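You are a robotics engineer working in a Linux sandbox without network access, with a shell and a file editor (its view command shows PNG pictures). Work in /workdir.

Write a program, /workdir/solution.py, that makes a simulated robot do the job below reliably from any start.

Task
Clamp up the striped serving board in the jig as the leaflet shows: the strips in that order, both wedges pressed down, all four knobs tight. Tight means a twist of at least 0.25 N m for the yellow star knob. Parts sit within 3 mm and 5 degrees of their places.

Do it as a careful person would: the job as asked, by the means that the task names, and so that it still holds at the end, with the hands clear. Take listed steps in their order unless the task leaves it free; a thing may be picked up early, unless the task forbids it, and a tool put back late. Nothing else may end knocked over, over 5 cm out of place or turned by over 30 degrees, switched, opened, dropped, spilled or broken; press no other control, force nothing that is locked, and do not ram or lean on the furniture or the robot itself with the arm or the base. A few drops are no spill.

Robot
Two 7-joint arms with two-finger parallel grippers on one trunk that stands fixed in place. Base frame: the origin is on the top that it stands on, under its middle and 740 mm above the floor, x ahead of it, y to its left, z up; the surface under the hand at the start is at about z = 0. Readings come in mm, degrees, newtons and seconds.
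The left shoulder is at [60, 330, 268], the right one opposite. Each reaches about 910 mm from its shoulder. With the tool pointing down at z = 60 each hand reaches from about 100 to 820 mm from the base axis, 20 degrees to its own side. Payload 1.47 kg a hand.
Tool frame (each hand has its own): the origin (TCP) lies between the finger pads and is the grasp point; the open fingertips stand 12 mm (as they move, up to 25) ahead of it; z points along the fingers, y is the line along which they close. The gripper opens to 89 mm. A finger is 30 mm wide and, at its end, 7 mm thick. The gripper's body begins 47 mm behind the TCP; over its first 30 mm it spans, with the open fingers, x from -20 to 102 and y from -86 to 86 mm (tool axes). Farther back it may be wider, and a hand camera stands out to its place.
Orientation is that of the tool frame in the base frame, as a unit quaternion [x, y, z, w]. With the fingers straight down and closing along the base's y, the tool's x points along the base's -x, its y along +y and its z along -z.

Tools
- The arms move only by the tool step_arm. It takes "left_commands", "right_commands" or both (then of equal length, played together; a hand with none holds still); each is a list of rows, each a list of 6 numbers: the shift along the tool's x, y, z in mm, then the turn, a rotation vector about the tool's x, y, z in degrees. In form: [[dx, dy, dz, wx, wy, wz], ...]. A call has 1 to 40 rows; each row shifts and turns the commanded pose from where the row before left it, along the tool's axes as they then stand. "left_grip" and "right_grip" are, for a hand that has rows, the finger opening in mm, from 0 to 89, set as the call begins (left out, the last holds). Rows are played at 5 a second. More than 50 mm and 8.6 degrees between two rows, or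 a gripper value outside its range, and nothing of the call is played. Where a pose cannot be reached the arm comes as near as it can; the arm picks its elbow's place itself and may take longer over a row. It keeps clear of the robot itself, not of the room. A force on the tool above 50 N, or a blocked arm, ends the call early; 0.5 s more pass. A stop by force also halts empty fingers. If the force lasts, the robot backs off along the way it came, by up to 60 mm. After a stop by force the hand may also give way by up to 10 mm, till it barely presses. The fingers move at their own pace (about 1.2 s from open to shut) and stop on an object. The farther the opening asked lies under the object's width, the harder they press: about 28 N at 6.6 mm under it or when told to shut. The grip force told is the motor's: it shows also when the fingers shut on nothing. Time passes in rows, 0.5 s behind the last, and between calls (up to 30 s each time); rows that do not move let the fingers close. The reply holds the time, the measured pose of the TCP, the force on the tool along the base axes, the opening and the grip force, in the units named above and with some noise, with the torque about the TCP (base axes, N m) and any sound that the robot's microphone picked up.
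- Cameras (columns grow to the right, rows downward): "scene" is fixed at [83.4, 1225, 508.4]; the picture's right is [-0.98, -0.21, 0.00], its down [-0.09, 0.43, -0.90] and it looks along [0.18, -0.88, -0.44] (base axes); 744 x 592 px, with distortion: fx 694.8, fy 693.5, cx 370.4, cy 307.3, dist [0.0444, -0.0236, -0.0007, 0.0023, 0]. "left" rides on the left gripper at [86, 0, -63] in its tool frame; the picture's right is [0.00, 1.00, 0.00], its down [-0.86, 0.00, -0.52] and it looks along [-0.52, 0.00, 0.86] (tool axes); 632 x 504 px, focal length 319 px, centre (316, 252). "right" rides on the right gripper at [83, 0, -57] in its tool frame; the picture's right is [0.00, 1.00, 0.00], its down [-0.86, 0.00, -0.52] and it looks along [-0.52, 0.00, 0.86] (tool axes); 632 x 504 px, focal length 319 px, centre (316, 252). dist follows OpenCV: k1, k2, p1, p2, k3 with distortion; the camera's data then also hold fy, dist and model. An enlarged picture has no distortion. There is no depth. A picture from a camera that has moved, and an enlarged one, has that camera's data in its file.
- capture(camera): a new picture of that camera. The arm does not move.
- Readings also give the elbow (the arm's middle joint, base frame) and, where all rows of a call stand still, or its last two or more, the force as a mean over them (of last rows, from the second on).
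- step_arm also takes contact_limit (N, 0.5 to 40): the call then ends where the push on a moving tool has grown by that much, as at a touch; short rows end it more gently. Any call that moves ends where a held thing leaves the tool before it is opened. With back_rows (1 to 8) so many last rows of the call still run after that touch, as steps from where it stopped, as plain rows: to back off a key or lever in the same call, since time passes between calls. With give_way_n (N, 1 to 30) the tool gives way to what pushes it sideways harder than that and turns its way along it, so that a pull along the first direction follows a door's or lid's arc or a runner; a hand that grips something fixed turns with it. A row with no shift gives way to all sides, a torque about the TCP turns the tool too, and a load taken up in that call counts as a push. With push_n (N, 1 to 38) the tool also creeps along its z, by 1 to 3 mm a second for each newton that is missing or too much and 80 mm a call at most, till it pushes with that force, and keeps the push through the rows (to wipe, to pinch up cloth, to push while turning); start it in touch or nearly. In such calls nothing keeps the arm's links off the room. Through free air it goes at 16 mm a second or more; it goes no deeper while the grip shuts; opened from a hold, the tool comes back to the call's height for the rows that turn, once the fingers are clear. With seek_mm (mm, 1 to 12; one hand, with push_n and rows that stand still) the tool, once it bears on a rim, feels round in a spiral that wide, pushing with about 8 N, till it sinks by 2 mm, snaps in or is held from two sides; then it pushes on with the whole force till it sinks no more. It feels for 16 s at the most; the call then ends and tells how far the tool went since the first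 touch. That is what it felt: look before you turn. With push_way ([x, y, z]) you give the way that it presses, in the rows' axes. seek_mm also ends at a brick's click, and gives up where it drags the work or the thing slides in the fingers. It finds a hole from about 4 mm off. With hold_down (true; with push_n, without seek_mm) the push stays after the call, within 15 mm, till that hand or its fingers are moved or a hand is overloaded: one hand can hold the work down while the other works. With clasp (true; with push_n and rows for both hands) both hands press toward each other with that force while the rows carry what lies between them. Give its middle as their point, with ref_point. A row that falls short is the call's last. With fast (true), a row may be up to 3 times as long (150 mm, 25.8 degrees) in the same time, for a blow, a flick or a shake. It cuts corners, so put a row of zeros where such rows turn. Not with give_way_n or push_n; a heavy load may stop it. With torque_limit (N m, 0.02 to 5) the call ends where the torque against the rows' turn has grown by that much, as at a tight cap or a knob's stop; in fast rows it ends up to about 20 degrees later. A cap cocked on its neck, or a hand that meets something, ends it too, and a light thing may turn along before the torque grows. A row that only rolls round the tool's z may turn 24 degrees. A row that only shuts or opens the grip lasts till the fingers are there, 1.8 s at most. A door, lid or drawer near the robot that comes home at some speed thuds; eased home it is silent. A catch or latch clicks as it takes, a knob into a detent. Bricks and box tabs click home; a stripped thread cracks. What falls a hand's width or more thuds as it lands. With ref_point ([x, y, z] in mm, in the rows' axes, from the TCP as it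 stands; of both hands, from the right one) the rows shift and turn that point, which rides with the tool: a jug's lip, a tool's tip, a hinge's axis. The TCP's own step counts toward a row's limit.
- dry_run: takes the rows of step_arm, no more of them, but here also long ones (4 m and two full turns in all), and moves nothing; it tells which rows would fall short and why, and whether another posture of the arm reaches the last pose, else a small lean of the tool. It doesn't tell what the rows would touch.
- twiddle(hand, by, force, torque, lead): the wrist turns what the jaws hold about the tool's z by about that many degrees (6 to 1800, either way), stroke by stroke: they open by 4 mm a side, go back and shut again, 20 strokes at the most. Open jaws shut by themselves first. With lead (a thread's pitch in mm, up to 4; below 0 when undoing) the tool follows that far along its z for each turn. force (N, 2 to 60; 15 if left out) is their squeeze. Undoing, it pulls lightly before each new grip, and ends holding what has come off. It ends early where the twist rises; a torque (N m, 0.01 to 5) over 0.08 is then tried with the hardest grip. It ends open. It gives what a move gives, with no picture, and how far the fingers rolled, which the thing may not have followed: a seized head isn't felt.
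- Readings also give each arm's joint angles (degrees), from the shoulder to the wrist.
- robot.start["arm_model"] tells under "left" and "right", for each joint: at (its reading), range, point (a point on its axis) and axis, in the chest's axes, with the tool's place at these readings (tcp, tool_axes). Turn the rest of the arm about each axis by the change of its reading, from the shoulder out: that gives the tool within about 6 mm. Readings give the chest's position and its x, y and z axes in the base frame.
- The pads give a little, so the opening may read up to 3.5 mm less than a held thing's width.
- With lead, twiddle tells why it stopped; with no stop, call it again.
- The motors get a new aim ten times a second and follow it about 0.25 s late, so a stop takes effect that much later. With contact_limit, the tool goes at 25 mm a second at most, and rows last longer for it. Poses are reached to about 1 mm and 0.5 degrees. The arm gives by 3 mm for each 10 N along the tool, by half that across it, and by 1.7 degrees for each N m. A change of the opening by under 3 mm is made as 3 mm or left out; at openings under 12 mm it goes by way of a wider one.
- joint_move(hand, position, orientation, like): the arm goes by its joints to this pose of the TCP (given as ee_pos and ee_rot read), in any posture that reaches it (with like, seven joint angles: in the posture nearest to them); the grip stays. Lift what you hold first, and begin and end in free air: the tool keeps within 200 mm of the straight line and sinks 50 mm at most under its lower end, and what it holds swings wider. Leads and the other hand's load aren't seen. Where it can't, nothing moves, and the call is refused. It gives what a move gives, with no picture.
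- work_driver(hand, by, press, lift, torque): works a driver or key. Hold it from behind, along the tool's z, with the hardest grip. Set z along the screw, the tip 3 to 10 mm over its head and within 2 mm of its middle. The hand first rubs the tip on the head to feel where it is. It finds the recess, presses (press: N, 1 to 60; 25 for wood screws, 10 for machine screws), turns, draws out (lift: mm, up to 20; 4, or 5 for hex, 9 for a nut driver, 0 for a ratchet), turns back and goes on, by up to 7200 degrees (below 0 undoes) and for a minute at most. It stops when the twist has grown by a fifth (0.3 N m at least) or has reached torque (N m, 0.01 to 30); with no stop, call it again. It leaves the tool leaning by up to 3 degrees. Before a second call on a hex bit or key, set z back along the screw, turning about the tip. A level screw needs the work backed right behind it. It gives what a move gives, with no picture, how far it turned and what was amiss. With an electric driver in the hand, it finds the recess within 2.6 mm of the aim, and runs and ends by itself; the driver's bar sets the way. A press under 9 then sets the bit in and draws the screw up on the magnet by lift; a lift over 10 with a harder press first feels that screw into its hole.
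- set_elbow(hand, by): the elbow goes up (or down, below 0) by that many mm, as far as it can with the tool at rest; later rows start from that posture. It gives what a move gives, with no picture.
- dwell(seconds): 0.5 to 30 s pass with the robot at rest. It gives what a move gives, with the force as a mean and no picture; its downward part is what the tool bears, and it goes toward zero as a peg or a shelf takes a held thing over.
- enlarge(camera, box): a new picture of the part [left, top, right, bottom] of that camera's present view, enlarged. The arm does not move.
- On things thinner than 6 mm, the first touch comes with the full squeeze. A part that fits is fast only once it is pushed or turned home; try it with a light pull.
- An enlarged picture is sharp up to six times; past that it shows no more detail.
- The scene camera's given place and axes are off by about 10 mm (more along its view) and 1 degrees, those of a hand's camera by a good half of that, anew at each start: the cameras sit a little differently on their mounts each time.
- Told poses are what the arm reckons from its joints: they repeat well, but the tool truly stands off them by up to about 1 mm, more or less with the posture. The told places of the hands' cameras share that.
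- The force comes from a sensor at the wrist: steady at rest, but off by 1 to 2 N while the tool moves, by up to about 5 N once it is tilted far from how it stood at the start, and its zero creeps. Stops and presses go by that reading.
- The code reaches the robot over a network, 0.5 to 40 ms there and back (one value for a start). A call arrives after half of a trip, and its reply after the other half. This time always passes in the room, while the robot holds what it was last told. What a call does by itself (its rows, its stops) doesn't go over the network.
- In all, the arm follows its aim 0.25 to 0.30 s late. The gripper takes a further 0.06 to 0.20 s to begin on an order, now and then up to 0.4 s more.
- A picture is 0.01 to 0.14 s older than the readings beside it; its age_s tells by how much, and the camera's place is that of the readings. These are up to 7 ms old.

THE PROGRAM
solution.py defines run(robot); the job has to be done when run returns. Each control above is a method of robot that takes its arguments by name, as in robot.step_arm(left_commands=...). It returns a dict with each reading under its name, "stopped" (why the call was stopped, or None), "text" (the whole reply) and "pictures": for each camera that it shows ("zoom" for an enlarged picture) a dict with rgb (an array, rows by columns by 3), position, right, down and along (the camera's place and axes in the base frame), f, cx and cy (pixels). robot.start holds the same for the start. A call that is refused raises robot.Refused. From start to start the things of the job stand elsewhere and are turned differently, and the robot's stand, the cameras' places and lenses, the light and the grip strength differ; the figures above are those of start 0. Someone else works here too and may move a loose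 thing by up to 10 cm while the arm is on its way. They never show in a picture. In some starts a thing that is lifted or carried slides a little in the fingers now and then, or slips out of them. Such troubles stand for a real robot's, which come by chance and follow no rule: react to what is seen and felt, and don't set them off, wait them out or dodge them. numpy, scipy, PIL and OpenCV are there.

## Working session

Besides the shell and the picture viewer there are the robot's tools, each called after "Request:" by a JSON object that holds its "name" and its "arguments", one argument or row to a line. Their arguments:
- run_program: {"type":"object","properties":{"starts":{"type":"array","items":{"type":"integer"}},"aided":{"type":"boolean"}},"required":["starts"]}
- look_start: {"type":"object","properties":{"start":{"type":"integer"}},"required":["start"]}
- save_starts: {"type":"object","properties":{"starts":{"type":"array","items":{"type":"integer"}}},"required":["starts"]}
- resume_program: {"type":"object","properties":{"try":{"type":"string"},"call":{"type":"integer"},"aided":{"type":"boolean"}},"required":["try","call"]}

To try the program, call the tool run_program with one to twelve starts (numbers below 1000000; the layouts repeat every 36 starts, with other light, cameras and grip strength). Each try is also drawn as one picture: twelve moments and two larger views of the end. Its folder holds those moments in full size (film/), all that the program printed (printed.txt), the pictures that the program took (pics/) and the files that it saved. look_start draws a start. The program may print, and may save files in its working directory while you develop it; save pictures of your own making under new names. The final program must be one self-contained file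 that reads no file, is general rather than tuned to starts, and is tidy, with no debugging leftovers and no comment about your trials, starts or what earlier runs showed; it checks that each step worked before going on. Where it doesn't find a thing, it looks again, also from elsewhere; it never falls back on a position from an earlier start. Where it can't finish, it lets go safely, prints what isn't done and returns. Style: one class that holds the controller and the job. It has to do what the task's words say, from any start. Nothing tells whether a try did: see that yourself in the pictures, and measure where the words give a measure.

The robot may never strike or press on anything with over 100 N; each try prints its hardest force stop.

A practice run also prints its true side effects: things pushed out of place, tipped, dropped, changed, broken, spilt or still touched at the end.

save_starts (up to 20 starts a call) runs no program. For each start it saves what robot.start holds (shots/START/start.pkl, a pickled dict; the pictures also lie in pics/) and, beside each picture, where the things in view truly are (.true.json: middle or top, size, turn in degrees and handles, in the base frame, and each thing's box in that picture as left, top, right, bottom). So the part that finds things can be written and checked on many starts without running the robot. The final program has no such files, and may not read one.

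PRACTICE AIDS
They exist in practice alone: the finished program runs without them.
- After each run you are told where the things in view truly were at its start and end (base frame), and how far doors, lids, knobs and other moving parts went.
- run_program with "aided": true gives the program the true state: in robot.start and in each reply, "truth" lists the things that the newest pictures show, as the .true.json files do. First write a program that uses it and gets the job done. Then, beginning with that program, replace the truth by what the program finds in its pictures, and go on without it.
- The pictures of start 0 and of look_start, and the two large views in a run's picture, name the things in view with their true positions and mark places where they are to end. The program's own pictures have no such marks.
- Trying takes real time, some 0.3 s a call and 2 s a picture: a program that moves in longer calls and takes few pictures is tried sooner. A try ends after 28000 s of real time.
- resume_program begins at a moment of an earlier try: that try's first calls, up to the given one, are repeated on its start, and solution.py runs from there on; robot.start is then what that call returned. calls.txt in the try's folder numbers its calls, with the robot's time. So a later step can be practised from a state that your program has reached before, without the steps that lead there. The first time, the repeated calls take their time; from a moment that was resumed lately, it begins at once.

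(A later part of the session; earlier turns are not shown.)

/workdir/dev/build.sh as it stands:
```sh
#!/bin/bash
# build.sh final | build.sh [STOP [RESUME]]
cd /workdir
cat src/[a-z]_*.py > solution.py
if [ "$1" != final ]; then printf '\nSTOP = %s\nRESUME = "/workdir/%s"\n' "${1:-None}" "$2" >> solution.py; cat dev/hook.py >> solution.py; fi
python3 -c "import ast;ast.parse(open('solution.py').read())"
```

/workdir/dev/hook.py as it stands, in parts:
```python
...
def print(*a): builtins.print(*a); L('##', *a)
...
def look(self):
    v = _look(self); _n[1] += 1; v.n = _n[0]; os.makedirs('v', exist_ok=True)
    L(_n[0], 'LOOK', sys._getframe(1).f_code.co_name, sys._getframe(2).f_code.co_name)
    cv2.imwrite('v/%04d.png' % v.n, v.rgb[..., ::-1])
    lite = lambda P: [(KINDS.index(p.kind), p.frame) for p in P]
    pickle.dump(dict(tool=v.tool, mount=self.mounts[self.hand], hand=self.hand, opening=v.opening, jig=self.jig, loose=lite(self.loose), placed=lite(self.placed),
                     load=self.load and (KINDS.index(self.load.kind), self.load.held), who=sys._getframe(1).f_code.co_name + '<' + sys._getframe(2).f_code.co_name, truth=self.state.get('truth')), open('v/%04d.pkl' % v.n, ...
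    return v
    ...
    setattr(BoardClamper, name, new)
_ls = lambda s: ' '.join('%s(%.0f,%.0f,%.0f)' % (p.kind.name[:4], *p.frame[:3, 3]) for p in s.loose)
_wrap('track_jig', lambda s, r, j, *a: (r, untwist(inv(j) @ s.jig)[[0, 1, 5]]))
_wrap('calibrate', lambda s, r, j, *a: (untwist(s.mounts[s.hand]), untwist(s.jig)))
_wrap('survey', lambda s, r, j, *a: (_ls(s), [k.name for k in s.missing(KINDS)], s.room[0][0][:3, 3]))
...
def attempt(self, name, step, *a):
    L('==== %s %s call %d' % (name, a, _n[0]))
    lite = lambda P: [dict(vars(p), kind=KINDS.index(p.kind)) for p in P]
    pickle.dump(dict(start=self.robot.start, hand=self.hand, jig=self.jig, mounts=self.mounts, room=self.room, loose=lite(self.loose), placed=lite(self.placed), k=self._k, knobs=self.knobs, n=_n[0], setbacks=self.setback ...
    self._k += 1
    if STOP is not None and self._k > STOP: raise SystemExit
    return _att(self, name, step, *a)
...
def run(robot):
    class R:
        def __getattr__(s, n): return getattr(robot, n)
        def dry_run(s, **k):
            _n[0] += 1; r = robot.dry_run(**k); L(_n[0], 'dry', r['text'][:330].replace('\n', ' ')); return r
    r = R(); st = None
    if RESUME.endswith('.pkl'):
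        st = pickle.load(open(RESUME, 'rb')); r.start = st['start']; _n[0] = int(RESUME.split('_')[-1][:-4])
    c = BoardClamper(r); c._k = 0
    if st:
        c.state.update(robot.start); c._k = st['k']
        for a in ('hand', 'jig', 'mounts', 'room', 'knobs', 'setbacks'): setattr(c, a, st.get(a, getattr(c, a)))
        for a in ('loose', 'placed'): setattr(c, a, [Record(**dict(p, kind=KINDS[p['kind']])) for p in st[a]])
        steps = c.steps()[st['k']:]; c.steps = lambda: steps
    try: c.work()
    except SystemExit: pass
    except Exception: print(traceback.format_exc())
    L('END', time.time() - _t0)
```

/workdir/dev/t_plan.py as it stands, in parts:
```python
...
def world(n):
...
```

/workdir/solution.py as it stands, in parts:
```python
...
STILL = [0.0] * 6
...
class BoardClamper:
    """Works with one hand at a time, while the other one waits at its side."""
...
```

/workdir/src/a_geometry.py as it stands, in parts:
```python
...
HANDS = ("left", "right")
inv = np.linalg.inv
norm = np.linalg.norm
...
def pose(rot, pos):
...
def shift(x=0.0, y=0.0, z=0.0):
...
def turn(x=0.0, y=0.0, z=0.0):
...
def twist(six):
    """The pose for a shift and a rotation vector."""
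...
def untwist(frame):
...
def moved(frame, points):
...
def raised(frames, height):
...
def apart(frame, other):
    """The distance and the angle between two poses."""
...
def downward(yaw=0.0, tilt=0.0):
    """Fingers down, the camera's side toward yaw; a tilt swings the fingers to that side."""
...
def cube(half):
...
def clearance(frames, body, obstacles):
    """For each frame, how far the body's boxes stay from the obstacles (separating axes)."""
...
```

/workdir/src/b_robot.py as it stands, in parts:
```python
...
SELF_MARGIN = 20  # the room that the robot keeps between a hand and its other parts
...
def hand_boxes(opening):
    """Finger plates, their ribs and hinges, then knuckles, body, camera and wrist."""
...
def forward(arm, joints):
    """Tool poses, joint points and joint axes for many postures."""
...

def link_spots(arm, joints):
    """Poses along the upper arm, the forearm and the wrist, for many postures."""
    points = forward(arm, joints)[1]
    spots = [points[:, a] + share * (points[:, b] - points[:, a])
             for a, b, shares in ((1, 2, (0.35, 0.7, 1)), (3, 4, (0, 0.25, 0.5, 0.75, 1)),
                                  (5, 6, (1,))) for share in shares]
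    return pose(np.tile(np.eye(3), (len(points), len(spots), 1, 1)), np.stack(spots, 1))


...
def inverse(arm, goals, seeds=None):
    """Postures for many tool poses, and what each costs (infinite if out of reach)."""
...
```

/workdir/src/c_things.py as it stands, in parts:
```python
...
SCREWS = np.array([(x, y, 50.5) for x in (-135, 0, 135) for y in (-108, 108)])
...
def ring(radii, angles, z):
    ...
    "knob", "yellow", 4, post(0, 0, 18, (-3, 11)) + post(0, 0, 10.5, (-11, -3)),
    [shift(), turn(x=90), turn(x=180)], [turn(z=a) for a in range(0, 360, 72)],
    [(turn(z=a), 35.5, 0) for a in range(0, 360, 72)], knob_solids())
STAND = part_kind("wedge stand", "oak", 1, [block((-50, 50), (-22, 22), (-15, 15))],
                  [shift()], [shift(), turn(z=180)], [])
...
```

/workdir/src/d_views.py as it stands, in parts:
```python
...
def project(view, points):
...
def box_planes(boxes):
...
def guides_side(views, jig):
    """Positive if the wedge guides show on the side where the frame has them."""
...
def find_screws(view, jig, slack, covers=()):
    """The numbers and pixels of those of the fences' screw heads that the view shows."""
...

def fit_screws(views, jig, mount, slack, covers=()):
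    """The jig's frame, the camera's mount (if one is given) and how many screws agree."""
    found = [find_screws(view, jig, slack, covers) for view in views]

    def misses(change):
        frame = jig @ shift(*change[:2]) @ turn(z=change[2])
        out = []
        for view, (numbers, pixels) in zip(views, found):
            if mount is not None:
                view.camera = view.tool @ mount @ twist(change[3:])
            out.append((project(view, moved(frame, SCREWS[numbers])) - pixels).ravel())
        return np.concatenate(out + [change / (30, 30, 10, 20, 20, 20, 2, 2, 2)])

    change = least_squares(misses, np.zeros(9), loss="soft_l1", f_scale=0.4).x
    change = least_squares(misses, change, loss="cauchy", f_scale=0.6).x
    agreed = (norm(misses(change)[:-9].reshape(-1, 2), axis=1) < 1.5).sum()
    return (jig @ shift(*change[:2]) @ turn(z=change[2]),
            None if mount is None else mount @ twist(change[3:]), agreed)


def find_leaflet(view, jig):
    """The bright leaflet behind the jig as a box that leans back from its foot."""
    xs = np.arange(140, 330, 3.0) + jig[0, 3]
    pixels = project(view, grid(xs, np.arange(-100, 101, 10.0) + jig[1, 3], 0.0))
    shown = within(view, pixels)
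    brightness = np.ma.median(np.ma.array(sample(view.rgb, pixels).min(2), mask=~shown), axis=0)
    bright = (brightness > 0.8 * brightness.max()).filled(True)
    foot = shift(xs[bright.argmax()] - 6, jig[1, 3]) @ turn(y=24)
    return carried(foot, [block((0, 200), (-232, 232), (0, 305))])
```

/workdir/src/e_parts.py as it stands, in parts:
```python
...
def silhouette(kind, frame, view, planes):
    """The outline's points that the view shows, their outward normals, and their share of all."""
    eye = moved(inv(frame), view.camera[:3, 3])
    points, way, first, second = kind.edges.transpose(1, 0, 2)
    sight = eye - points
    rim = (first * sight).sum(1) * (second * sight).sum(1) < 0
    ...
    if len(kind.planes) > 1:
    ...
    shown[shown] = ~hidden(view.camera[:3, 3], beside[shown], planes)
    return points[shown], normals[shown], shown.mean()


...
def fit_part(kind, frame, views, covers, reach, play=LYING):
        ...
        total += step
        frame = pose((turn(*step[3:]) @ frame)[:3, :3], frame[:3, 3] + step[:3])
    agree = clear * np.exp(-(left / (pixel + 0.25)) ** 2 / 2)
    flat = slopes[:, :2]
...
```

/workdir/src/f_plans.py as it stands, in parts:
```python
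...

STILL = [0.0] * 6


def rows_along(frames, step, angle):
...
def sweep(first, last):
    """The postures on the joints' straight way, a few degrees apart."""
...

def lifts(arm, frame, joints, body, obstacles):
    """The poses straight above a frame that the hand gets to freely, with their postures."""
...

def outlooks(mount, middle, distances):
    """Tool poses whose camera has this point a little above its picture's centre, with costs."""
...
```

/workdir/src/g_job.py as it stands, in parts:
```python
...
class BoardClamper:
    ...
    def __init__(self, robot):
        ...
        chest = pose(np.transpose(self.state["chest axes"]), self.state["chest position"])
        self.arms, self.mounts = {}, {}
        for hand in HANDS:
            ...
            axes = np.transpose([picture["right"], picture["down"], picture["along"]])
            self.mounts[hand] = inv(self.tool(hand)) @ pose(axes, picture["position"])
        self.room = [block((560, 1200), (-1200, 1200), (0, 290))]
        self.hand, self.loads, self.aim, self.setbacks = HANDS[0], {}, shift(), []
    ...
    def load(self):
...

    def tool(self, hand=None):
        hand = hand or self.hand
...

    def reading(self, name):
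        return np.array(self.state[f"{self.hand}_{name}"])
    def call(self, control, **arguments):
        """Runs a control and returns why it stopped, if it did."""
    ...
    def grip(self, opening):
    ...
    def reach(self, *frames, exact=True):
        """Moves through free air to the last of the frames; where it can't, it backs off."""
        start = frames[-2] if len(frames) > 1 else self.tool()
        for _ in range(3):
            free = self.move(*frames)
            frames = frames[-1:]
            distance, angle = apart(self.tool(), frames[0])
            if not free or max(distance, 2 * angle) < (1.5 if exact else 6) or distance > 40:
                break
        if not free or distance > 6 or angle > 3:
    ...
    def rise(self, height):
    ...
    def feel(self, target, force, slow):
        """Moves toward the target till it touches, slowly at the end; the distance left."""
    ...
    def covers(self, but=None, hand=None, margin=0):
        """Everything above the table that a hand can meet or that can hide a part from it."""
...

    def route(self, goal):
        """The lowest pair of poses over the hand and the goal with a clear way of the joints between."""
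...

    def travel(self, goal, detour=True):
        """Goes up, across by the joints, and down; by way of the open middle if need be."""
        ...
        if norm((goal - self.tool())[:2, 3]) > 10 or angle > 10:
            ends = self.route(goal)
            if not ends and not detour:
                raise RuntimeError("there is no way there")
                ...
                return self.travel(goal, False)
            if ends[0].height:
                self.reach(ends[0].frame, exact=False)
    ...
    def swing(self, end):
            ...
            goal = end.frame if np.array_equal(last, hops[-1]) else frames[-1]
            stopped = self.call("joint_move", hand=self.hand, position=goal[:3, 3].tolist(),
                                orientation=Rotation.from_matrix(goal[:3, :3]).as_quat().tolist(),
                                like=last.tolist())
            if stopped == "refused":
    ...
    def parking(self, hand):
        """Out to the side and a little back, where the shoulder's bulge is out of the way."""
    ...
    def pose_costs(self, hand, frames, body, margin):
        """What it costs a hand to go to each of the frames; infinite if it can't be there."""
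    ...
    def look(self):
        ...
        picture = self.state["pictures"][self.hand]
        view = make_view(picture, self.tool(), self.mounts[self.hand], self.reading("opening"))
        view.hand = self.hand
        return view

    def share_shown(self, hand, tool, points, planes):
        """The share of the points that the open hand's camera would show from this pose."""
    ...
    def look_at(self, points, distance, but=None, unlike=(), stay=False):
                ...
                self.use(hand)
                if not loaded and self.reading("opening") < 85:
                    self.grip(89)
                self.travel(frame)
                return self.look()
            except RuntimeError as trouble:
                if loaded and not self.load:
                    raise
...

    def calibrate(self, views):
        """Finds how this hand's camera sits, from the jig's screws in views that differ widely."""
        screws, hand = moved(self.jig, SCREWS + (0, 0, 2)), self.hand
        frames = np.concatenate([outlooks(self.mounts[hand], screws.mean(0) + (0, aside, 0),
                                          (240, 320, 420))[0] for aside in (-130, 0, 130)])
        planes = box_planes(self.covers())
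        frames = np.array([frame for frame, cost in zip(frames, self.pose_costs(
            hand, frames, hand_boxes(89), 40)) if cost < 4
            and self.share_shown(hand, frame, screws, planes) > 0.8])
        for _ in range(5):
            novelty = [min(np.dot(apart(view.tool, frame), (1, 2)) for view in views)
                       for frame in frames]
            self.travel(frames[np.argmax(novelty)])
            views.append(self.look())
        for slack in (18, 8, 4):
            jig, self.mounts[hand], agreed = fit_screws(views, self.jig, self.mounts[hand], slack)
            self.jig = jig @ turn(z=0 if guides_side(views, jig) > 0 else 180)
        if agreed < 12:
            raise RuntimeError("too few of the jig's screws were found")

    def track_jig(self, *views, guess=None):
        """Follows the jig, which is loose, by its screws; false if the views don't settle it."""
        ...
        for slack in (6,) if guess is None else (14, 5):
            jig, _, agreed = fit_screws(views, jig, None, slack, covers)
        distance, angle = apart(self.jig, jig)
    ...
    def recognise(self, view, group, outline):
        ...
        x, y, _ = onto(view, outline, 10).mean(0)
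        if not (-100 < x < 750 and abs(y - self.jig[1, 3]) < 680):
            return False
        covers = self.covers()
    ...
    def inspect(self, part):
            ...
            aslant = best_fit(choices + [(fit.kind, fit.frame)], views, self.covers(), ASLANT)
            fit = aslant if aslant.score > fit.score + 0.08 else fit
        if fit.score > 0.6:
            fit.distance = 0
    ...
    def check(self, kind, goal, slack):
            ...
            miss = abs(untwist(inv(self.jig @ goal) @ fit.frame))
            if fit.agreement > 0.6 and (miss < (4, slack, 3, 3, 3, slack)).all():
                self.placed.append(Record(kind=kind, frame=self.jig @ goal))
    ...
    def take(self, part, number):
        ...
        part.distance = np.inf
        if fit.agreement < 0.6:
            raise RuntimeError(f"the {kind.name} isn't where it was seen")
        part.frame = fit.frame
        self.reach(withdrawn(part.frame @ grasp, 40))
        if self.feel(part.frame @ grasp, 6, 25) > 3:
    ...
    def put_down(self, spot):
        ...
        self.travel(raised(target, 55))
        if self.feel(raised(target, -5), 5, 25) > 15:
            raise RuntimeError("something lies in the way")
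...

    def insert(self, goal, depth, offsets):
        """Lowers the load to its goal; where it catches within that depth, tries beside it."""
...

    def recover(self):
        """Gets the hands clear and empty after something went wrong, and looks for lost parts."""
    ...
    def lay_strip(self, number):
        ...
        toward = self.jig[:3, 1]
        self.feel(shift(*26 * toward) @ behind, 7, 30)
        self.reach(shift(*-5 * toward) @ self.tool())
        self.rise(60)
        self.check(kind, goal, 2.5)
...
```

View /tmp/a.jpg

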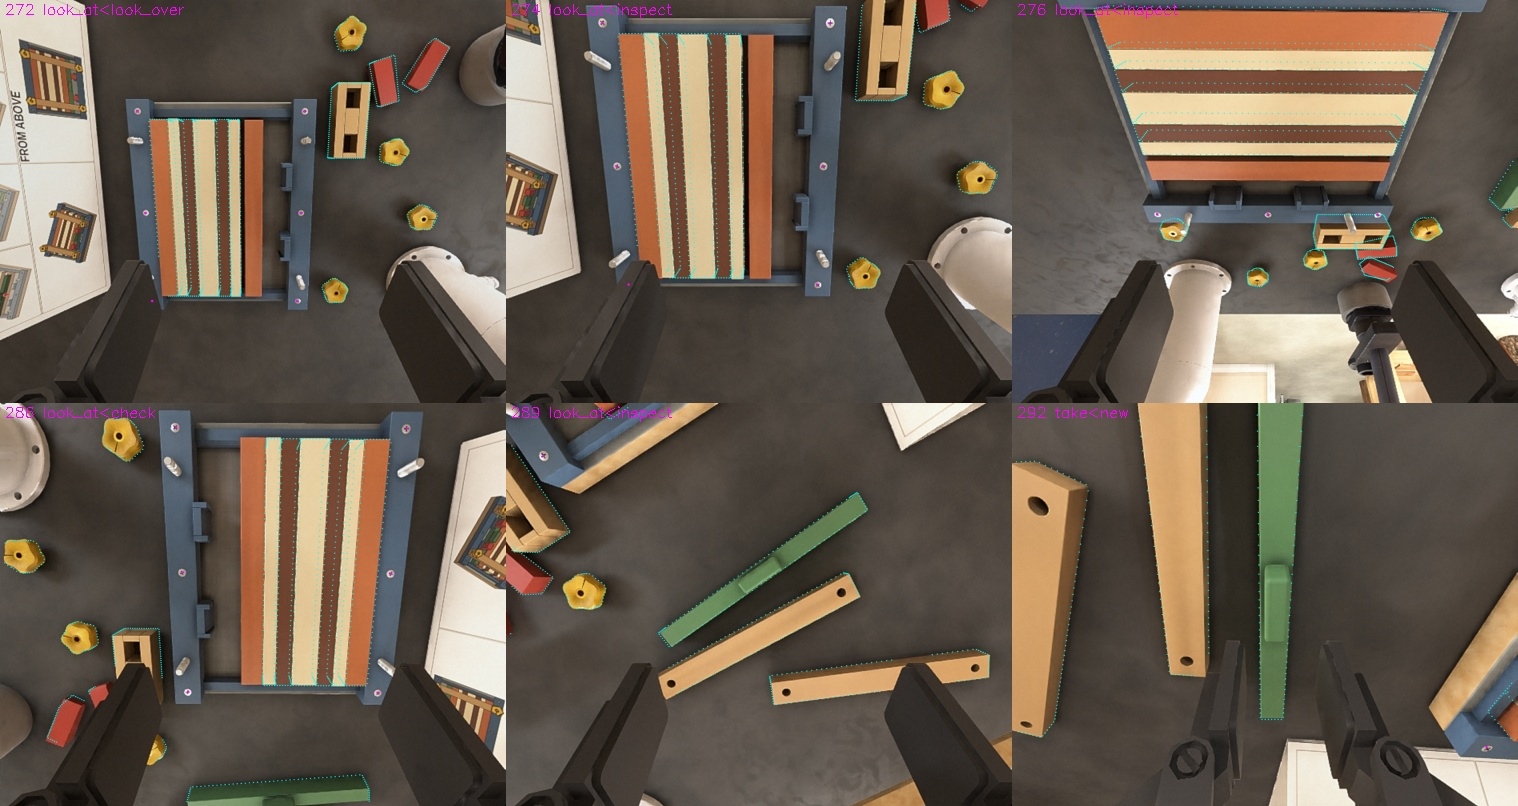

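```bash
cd /workdir; python3 - <<'E'
import re
def sub(f,old,new,n=1):
    s=open(f).read(); assert old in s,(f,old[:60]); open(f,'w').write(s.replace(old,new) if n==0 else s.replace(old,new,n))
def between(f,a,b,new):
    s=open(f).read(); i=s.index(a); j=s.index(b,i); open(f,'w').write(s[:i]+new+s[j:])
open('dev/ed.py','w').write('''def sub(f,old,new,n=1):
    f='/workdir/src/'+f+'.py' if '/' not in f else f
    s=open(f).read(); assert old in s,(f,old[:60]); open(f,'w').write(s.replace(old,new) if n==0 else s.replace(old,new,n))
def between(f,a,b,new):
    f='/workdir/src/'+f+'.py' if '/' not in f else f
    s=open(f).read(); i=s.index(a); j=s.index(b,i); open(f,'w').write(s[:i]+new+s[j:])
''')
exec(open('dev/ed.py').read())
# A joint zeros
sub('b_robot','def link_spots(','''def tool_error(arm, joints, zeros):
    """How the tool stands off its told pose when the joints' zeros are off by these angles."""
    told, true = forward(arm, [joints, joints + zeros])[0]
    return inv(told) @ true


def link_spots(''')
between('d_views','def fit_screws(','def find_leaflet(','''def fit_screws(views, jig, slack, covers=(), arm=None):
    """The jig's frame and how many screws agree with it.

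    If an arm is given, its camera's mount and its joints' zeros are put right as well.
    """
    found = [find_screws(view, jig, slack, covers) for view in views]

    def misses(change):
        frame = jig @ shift(*change[:2]) @ turn(z=change[2])
        out = []
        for view, (numbers, pixels) in zip(views, found):
            if arm:
                view.tool = view.told @ tool_error(arm, view.joints, change[9:])
                view.camera = view.tool @ arm.mount @ twist(change[3:9])
            out.append((project(view, moved(frame, SCREWS[numbers])) - pixels).ravel())
        return np.concatenate(out + [change / doubts])

    doubts = np.repeat((30, 10, 20, 2, 0.4), (2, 1, 3, 3, 7))[:None if arm else 3]
    change = least_squares(misses, 0 * doubts, loss="soft_l1", f_scale=0.4).x
    change = least_squares(misses, change, loss="cauchy", f_scale=0.6).x
    agreed = (norm(misses(change)[:-len(change)].reshape(-1, 2), axis=1) < 1.5).sum()
    if arm:
        arm.mount, arm.zeros = arm.mount @ twist(change[3:9]), change[9:]
    return jig @ shift(*change[:2]) @ turn(z=change[2]), agreed


''')
g='g_job'
between(g,'        self.arms, self.mounts = {}, {}','        self.room = [','''        self.arms = {}
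        for hand in HANDS:
            model, picture = self.state["arm_model"][hand], self.state["pictures"][hand]
            axes = np.transpose([picture["right"], picture["down"], picture["along"]])
            self.arms[hand] = Record(
                at=np.array(model["at"]), range=np.array(model["range"]), zeros=np.zeros(7),
                point=moved(chest, model["point"]), axis=np.array(model["axis"]) @ chest[:3, :3].T,
                tool=chest @ pose(np.transpose(model["tool_axes"]), model["tcp"]),
                mount=inv(self.told(hand)) @ pose(axes, picture["position"]))
''')
between(g,'    def tool(self, hand=None):','    def reading(','''    def told(self, hand):
        return pose(Rotation.from_quat(self.state[hand + "_ee_rot"]).as_matrix(),
                    self.state[hand + "_ee_pos"])

    def tool(self, hand=None):
        hand = hand or self.hand
        arm = self.arms[hand]
        return self.told(hand) @ tool_error(arm, self.state[hand + "_joint angles"], arm.zeros)

''')
sub(g,'self.mounts[self.hand]','self.arms[self.hand].mount',0)
between(g,'    def calibrate(','    def track_jig(','''    def calibrate(self, views):
        """Finds how this hand's camera and joints sit, from the jig's screws in views that differ widely."""
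        screws, hand, arm = moved(self.jig, SCREWS + (0, 0, 2)), self.hand, self.arms[self.hand]
        frames = np.concatenate([outlooks(arm.mount, screws.mean(0) + (0, aside, 0), (200, 290, 400))[0]
                                 for aside in (-130, 0, 130)])
        planes, costs = box_planes(self.covers()), self.pose_costs(hand, frames, hand_boxes(89), 40)
        frames = [frame for frame, cost in zip(frames, costs)
                  if cost < 4 and self.share_shown(hand, frame, screws, planes) > 0.6]
        for _ in range(min(len(frames), 9)):
            self.travel(max(frames, key=lambda frame: min(
                np.dot(apart(view.tool, frame), (1, 2)) for view in views)))
            views.append(self.look())
        for slack in (18, 8, 4):
            jig, agreed = fit_screws(views, self.jig, slack, arm=arm)
            self.jig = jig @ turn(z=0 if guides_side(views, jig) > 0 else 180)
        if agreed < 20:
            raise RuntimeError("too few of the jig's screws were found")

''')
sub(g,'self.mounts[hand]','self.arms[hand].mount',0)
sub(g,'jig, _, agreed = fit_screws(views, jig, None, slack, covers)','jig, agreed = fit_screws(views, jig, slack, covers)')
sub(g,'        view.hand = self.hand\n','        view.hand, view.told, view.joints = self.hand, self.told(self.hand), self.reading("joint angles")\n')
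sub(g,'''            stopped = self.call("joint_move", hand=self.hand, position=goal[:3, 3].tolist(),
                                orientation=Rotation.from_matrix(goal[:3, :3]).as_quat().tolist(),
''','''            told = goal @ inv(tool_error(arm, last, arm.zeros))
            stopped = self.call("joint_move", hand=self.hand, position=told[:3, 3].tolist(),
                                orientation=Rotation.from_matrix(told[:3, :3]).as_quat().tolist(),
''')
# B
sub('e_parts','np.exp(-(left / (pixel + 0.25)) ** 2 / 2)','np.exp(-(left / (pixel + (0.25 if len(views) == 1 else 0.7))) ** 2 / 2)')
sub('e_parts','return points[shown], normals[shown], shown.mean()','return points[shown], normals[shown], shown.sum() / max(len(shown), 1)')
sub('c_things','[shift(), turn(x=90), turn(x=180)], [turn(z=a) for a in range(0, 360, 72)],','[turn(x=a) for a in (0, 90, 180, 50, -50)], [turn(z=a) for a in range(0, 360, 72)],')
sub(g,'''            fit = aslant if aslant.score > fit.score + 0.08 else fit
''','''            if aslant.score > fit.score + 0.08 and (
                    aslant.kind.long or clearance(aslant.frame, aslant.kind.boxes, self.covers())[0] < 4):
                fit = aslant
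''')
# C
between('f_plans','def lifts(','def outlooks(','''def exits(arm, frame, joints, body, obstacles, way):
    """Poses that the hand gets to freely on a straight way from a frame, with their postures."""
    lengths = np.arange(0, max(440 - frame[2, 3], 1) if way[2] == 1 else 250, 15)
    frames = np.array([shift(*length * way) @ frame for length in lengths])
    postures, costs = inverse(arm, frames, joints)
    postures[0], costs[0] = joints, 0
    room = clearance(frames, body, obstacles)
    free = np.logical_and.accumulate((room > min(room[0] - 1, 2)) & np.isfinite(costs))
    steps = {k for k in (0, 2, 4, 7, 11, 16, 22, free.sum() - 1) if way[2] < 1 <= k or way[2] == 1}
    return [Record(frame=frames[k], joints=postures[k], length=lengths[k], room=room[k])
            for k in sorted(steps) if k < free.sum()]


''')
sub('f_plans','STILL = [0.0] * 6\n','STILL = [0.0] * 6\nUP, OUTWARD = [np.array([0.0, 0.0, 1.0])], list(ring(0.92, range(0, 360, 45), 0.4))\n')
between(g,'    def route(','    def travel(','''    def route(self, goal, ways):
        """The nearest pair of exits from the hand and the goal with a clear way of the joints between."""
        arm, body = self.arms[self.hand], self.body()
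        close, obstacles = (self.obstacles(ground=30, margin=SELF_MARGIN - less) for less in (0, 10))
        ends = product(*([end for way in ways for end in exits(arm, frame, joints, body, close, way)]
                         for frame, joints in ((self.tool(), self.reading("joint angles")),
                                               (goal, inverse(arm, goal)[0][0]))))
        ends = sorted(ends, key=lambda pair: pair[0].length + pair[1].length)
        for margin in (20, 8):
            roomy = [pair for pair in ends if min(pair[0].room, pair[1].room) > margin - 10]
            for first, last in roomy[::1 + len(roomy) // 150]:
                postures = sweep(first.joints, last.joints)
                if (clearance(forward(arm, postures)[0], body, obstacles).min() > margin
                        and clearance(link_spots(arm, postures)[:, 4:], [cube(36)], obstacles).min() > 0):
                    return first, last
        return None

''')
sub(g,'ends = self.route(goal)\n','ends = self.route(goal, UP) or self.route(goal, UP + OUTWARD)\n')
sub(g,'if ends[0].height:','if ends[0].length:')
sub(g,'''                if not loaded and self.reading("opening") < 85:
                    self.grip(89)
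                self.travel(frame)
''','''                self.travel(frame)
                if not loaded and self.reading("opening") < 85:
                    self.grip(89)
''')
# D, E, F, G, H
sub(g,'if self.feel(raised(target, -5), 5, 25) > 15:','if self.feel(raised(target, -5), 5, 25) > 22:')
between(g,'    def insert(','    def recover(','''    def lower(self, goal, offset, start):
        """Lowers the load from this height at an offset from its goal; how high it touches."""
        target = self.jig @ shift(*offset) @ goal @ inv(self.load.held)
        self.reach(raised(target, start))
        return self.feel(raised(target, -4), 5, start + 4) - 4

    def insert(self, goal, depth, offsets):
        """Lowers the load into a seat of this depth; where it catches, tries beside it.

        If it stops a little high everywhere, it has slid down in the fingers.
        """
        start, tried = depth + 8, []
        for offset in [(0, 0), *offsets]:
            height = self.lower(goal, offset, start)
            if height < depth / 4:
                return
            tried.append((height, tuple(offset)))
            start = max(height + 5, depth + min(min(tried)[0], 7) * (min(tried)[0] < 7))
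            self.rise(start - height)
            if len(tried) > 2 and min(tried)[0] < 7 and self.lower(goal, min(tried)[1], start) < 7:
                return
        raise RuntimeError(f"the {self.load.kind.name} doesn't go in")

'''.replace("depth + min(min(tried)[0], 7) * (min(tried)[0] < 7))","depth + 5)"))
sub(g,'''        if fit.agreement < 0.6:
            raise RuntimeError(f"the {kind.name} isn't where it was seen")
        part.frame = fit.frame
''','''        if fit.agreement < 0.55 or max(apart(fit.frame, part.frame)) > 5:
            raise RuntimeError(f"the {kind.name} isn't where it was seen")
''')
sub(g,'''        self.feel(shift(*26 * toward) @ behind, 7, 30)
        self.reach(shift(*-5 * toward) @ self.tool())
''','''        for _ in range(3):
            gap = self.feel(shift(*26 * toward) @ behind, 7, 30) - 4
            self.reach(shift(*-5 * toward) @ self.tool())
            if gap < 1.5:
                break
''')
sub(g,'(miss < (4, slack, 3, 3, 3, slack))','(miss < (3, slack, 3, 3, 3, slack))')
sub(g,'''        if not (-100 < x < 750 and abs(y - self.jig[1, 3]) < 680):''','''        if not (-100 < x < 750 and abs(y - self.jig[1, 3]) < 680
                and norm(view.camera[:3, 3] - (x, y, 0)) < 750):''')
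# hook
h='/workdir/dev/hook.py'
sub(h,'mount=self.mounts[self.hand],','mount=self.arms[self.hand].mount, told=v.told, joints=v.joints, zeros=self.arms[self.hand].zeros,')
sub(h,'(untwist(s.mounts[s.hand]), untwist(s.jig))','(untwist(s.arms[s.hand].mount), untwist(s.jig)[[0, 1, 5]], s.arms[s.hand].zeros * 10)')
sub(h,'mounts=self.mounts, room','arms=self.arms, room')
sub(h,"('hand', 'jig', 'mounts', 'room', 'knobs', 'setbacks'): setattr(c, a, st.get(a, getattr(c, a)))","('hand', 'jig', 'arms', 'room', 'knobs', 'setbacks'): setattr(c, a, st.get(a, getattr(c, a)))\n        for h in st.get('mounts', ()): c.arms[h].mount = st['mounts'][h]")
sub(h,"p.kind.name[:4]","p.kind.name[:4] * (p.kind is not STAND) or 'STND'")
E
grep -n "mounts" src/*.py; grep -n "def insert" -A20 src/g_job.py | sed -n 5,20p; dev/build.sh
```

```text
682-        """
683-        start, tried = depth + 8, []
684-        for offset in [(0, 0), *offsets]:
685-            height = self.lower(goal, offset, start)
686-            if height < depth / 4:
687-                return
688-            tried.append((height, tuple(offset)))
689-            start = max(height + 5, depth + 5)
690-            self.rise(start - height)
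691-            if len(tried) > 2 and min(tried)[0] < 7 and self.lower(goal, min(tried)[1], start) < 7:
692-                return
693-        raise RuntimeError(f"the {self.load.kind.name} doesn't go in")
694-
695-    def recover(self):
696-        """Gets the hands clear and empty after something went wrong, and looks for lost parts."""
697-        if not self.load:
```

```bash
cd /workdir; python3 - <<'E'
exec(open('dev/ed.py').read())
between('g_job','''            start = max(height + 5, depth + 5)''','    def recover(','''            start = max(height, depth) + 5
            self.rise(start - height)
            if len(tried) > 2 and min(tried)[0] < 7:
                break
        height, offset = min(tried)
        if height > 7 or self.lower(goal, offset, start) > 7:
            raise RuntimeError(f"the {self.load.kind.name} doesn't go in")

''')
E
cat > dev/t_route.py <<'E'
exec(open('/workdir/dev/t_plan.py').read().rsplit("\nif __name__",1)[0])
for n,q,op in ((21,[82,11,3,115,0,57,140],89),(34,[54,16,23,124,-25,11,-159],89),(3,[71,15,4,110,-1,54,-30],36.5),(3,[70,10,5,102,-1,66,-31],36.5)):
    c=world(n); c.loose=[]; c.hand='right'; T=forward(c.arms['right'],q)[0][0]
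    c.state.update({'right_ee_pos':T[:3,3],'right_ee_rot':Rotation.from_matrix(T[:3,:3]).as_quat(),'right_joint angles':q,'right_opening':op})
    for goal in (c.parking('right'),shift(350,-80,330)@downward(180)):
        t=time.time(); a=c.route(goal,UP); b=c.route(goal,UP+OUTWARD)
        print(n,T[:3,3],'up',bool(a),'out',b and (b[0].frame[:3,3],b[0].room,b[1].length),'%.1fs'%(time.time()-t))
E
python3 dev/t_route.py
```

```text
21 [102.15 161.29 156.4 ] up False out (array([ 82.64, 141.78, 168.4 ]), np.float64(10.062838140860507), np.int64(30)) 0.3s
21 [102.15 161.29 156.4 ] up False out (array([ 82.64, 141.78, 168.4 ]), np.float64(10.062838140860507), np.float64(0.0)) 0.3s
34 [179.37 256.09 156.58] up False out (array([179.37, 228.49, 168.58]), np.float64(11.236049162076014), np.int64(165)) 0.3s
34 [179.37 256.09 156.58] up False out (array([179.37, 228.49, 168.58]), np.float64(11.236049162076014), np.float64(0.0)) 0.3s
3 [199.44 183.45 159.45] up True out (array([227.04, 183.45, 171.45]), np.float64(21.58897224478602), np.int64(60)) 0.3s
3 [199.44 183.45 159.45] up True out (array([227.04, 183.45, 171.45]), np.float64(21.58897224478602), np.float64(0.0)) 0.3s
3 [201.63 184.75 247.43] up True out (array([229.23, 184.75, 259.43]), np.float64(21.791920268752406), np.int64(0)) 0.3s
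3 [201.63 184.75 247.43] up True out (array([229.23, 184.75, 259.43]), np.float64(21.791920268752406), np.float64(0.0)) 0.3s
```

```bash
cd /workdir; cat >> dev/hook.py <<'E'
if INJECT:
    _rng = np.random.default_rng(INJECT); _due = [None]; _take = BoardClamper.take; _call2 = BoardClamper.call
    def take(self, part, number):
        _take(self, part, number)
        if len(self.loads) == 1 and not self.setbacks[-1:] == [getattr(self, '_last', 0)] and _rng.random() < 0.4: _due[0] = int(_rng.integers(1, 4))
    def call(self, control, **k):
        if _due[0] is not None and control != 'capture':
            _due[0] -= 1
            if _due[0] < 0 and self.load and self.tool()[2, 3] < 190:
                _due[0] = None; w = self.loads.pop(self.hand).width
                _call2(self, 'step_arm', **{self.hand + '_commands': [STILL], self.hand + '_grip': w + 6.0})
                raise RuntimeError('INJECTED drop')
            if not self.load: _due[0] = None
        return _call2(self, control, **k)
    BoardClamper.take = take; BoardClamper.call = call
E
sed -i "s/not self.setbacks\[-1:\] == \[getattr(self, '_last', 0)\] and //" dev/hook.py
sed -i "s|printf '\\\\nSTOP = %s\\\\nRESUME|printf '\\\\nINJECT = '\${INJECT:-0}'\\\\nSTOP = %s\\\\nRESUME|" dev/build.sh; dev/build.sh; grep -n '^INJECT\|^STOP\|^RESUME' solution.py; python3 -c "
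exec(open('/workdir/solution.py').read()); print('ok')"; rm -f log.txt
```

```text
1724:INJECT = 0
1725:STOP = None
1726:RESUME = "/workdir/"
ok
```

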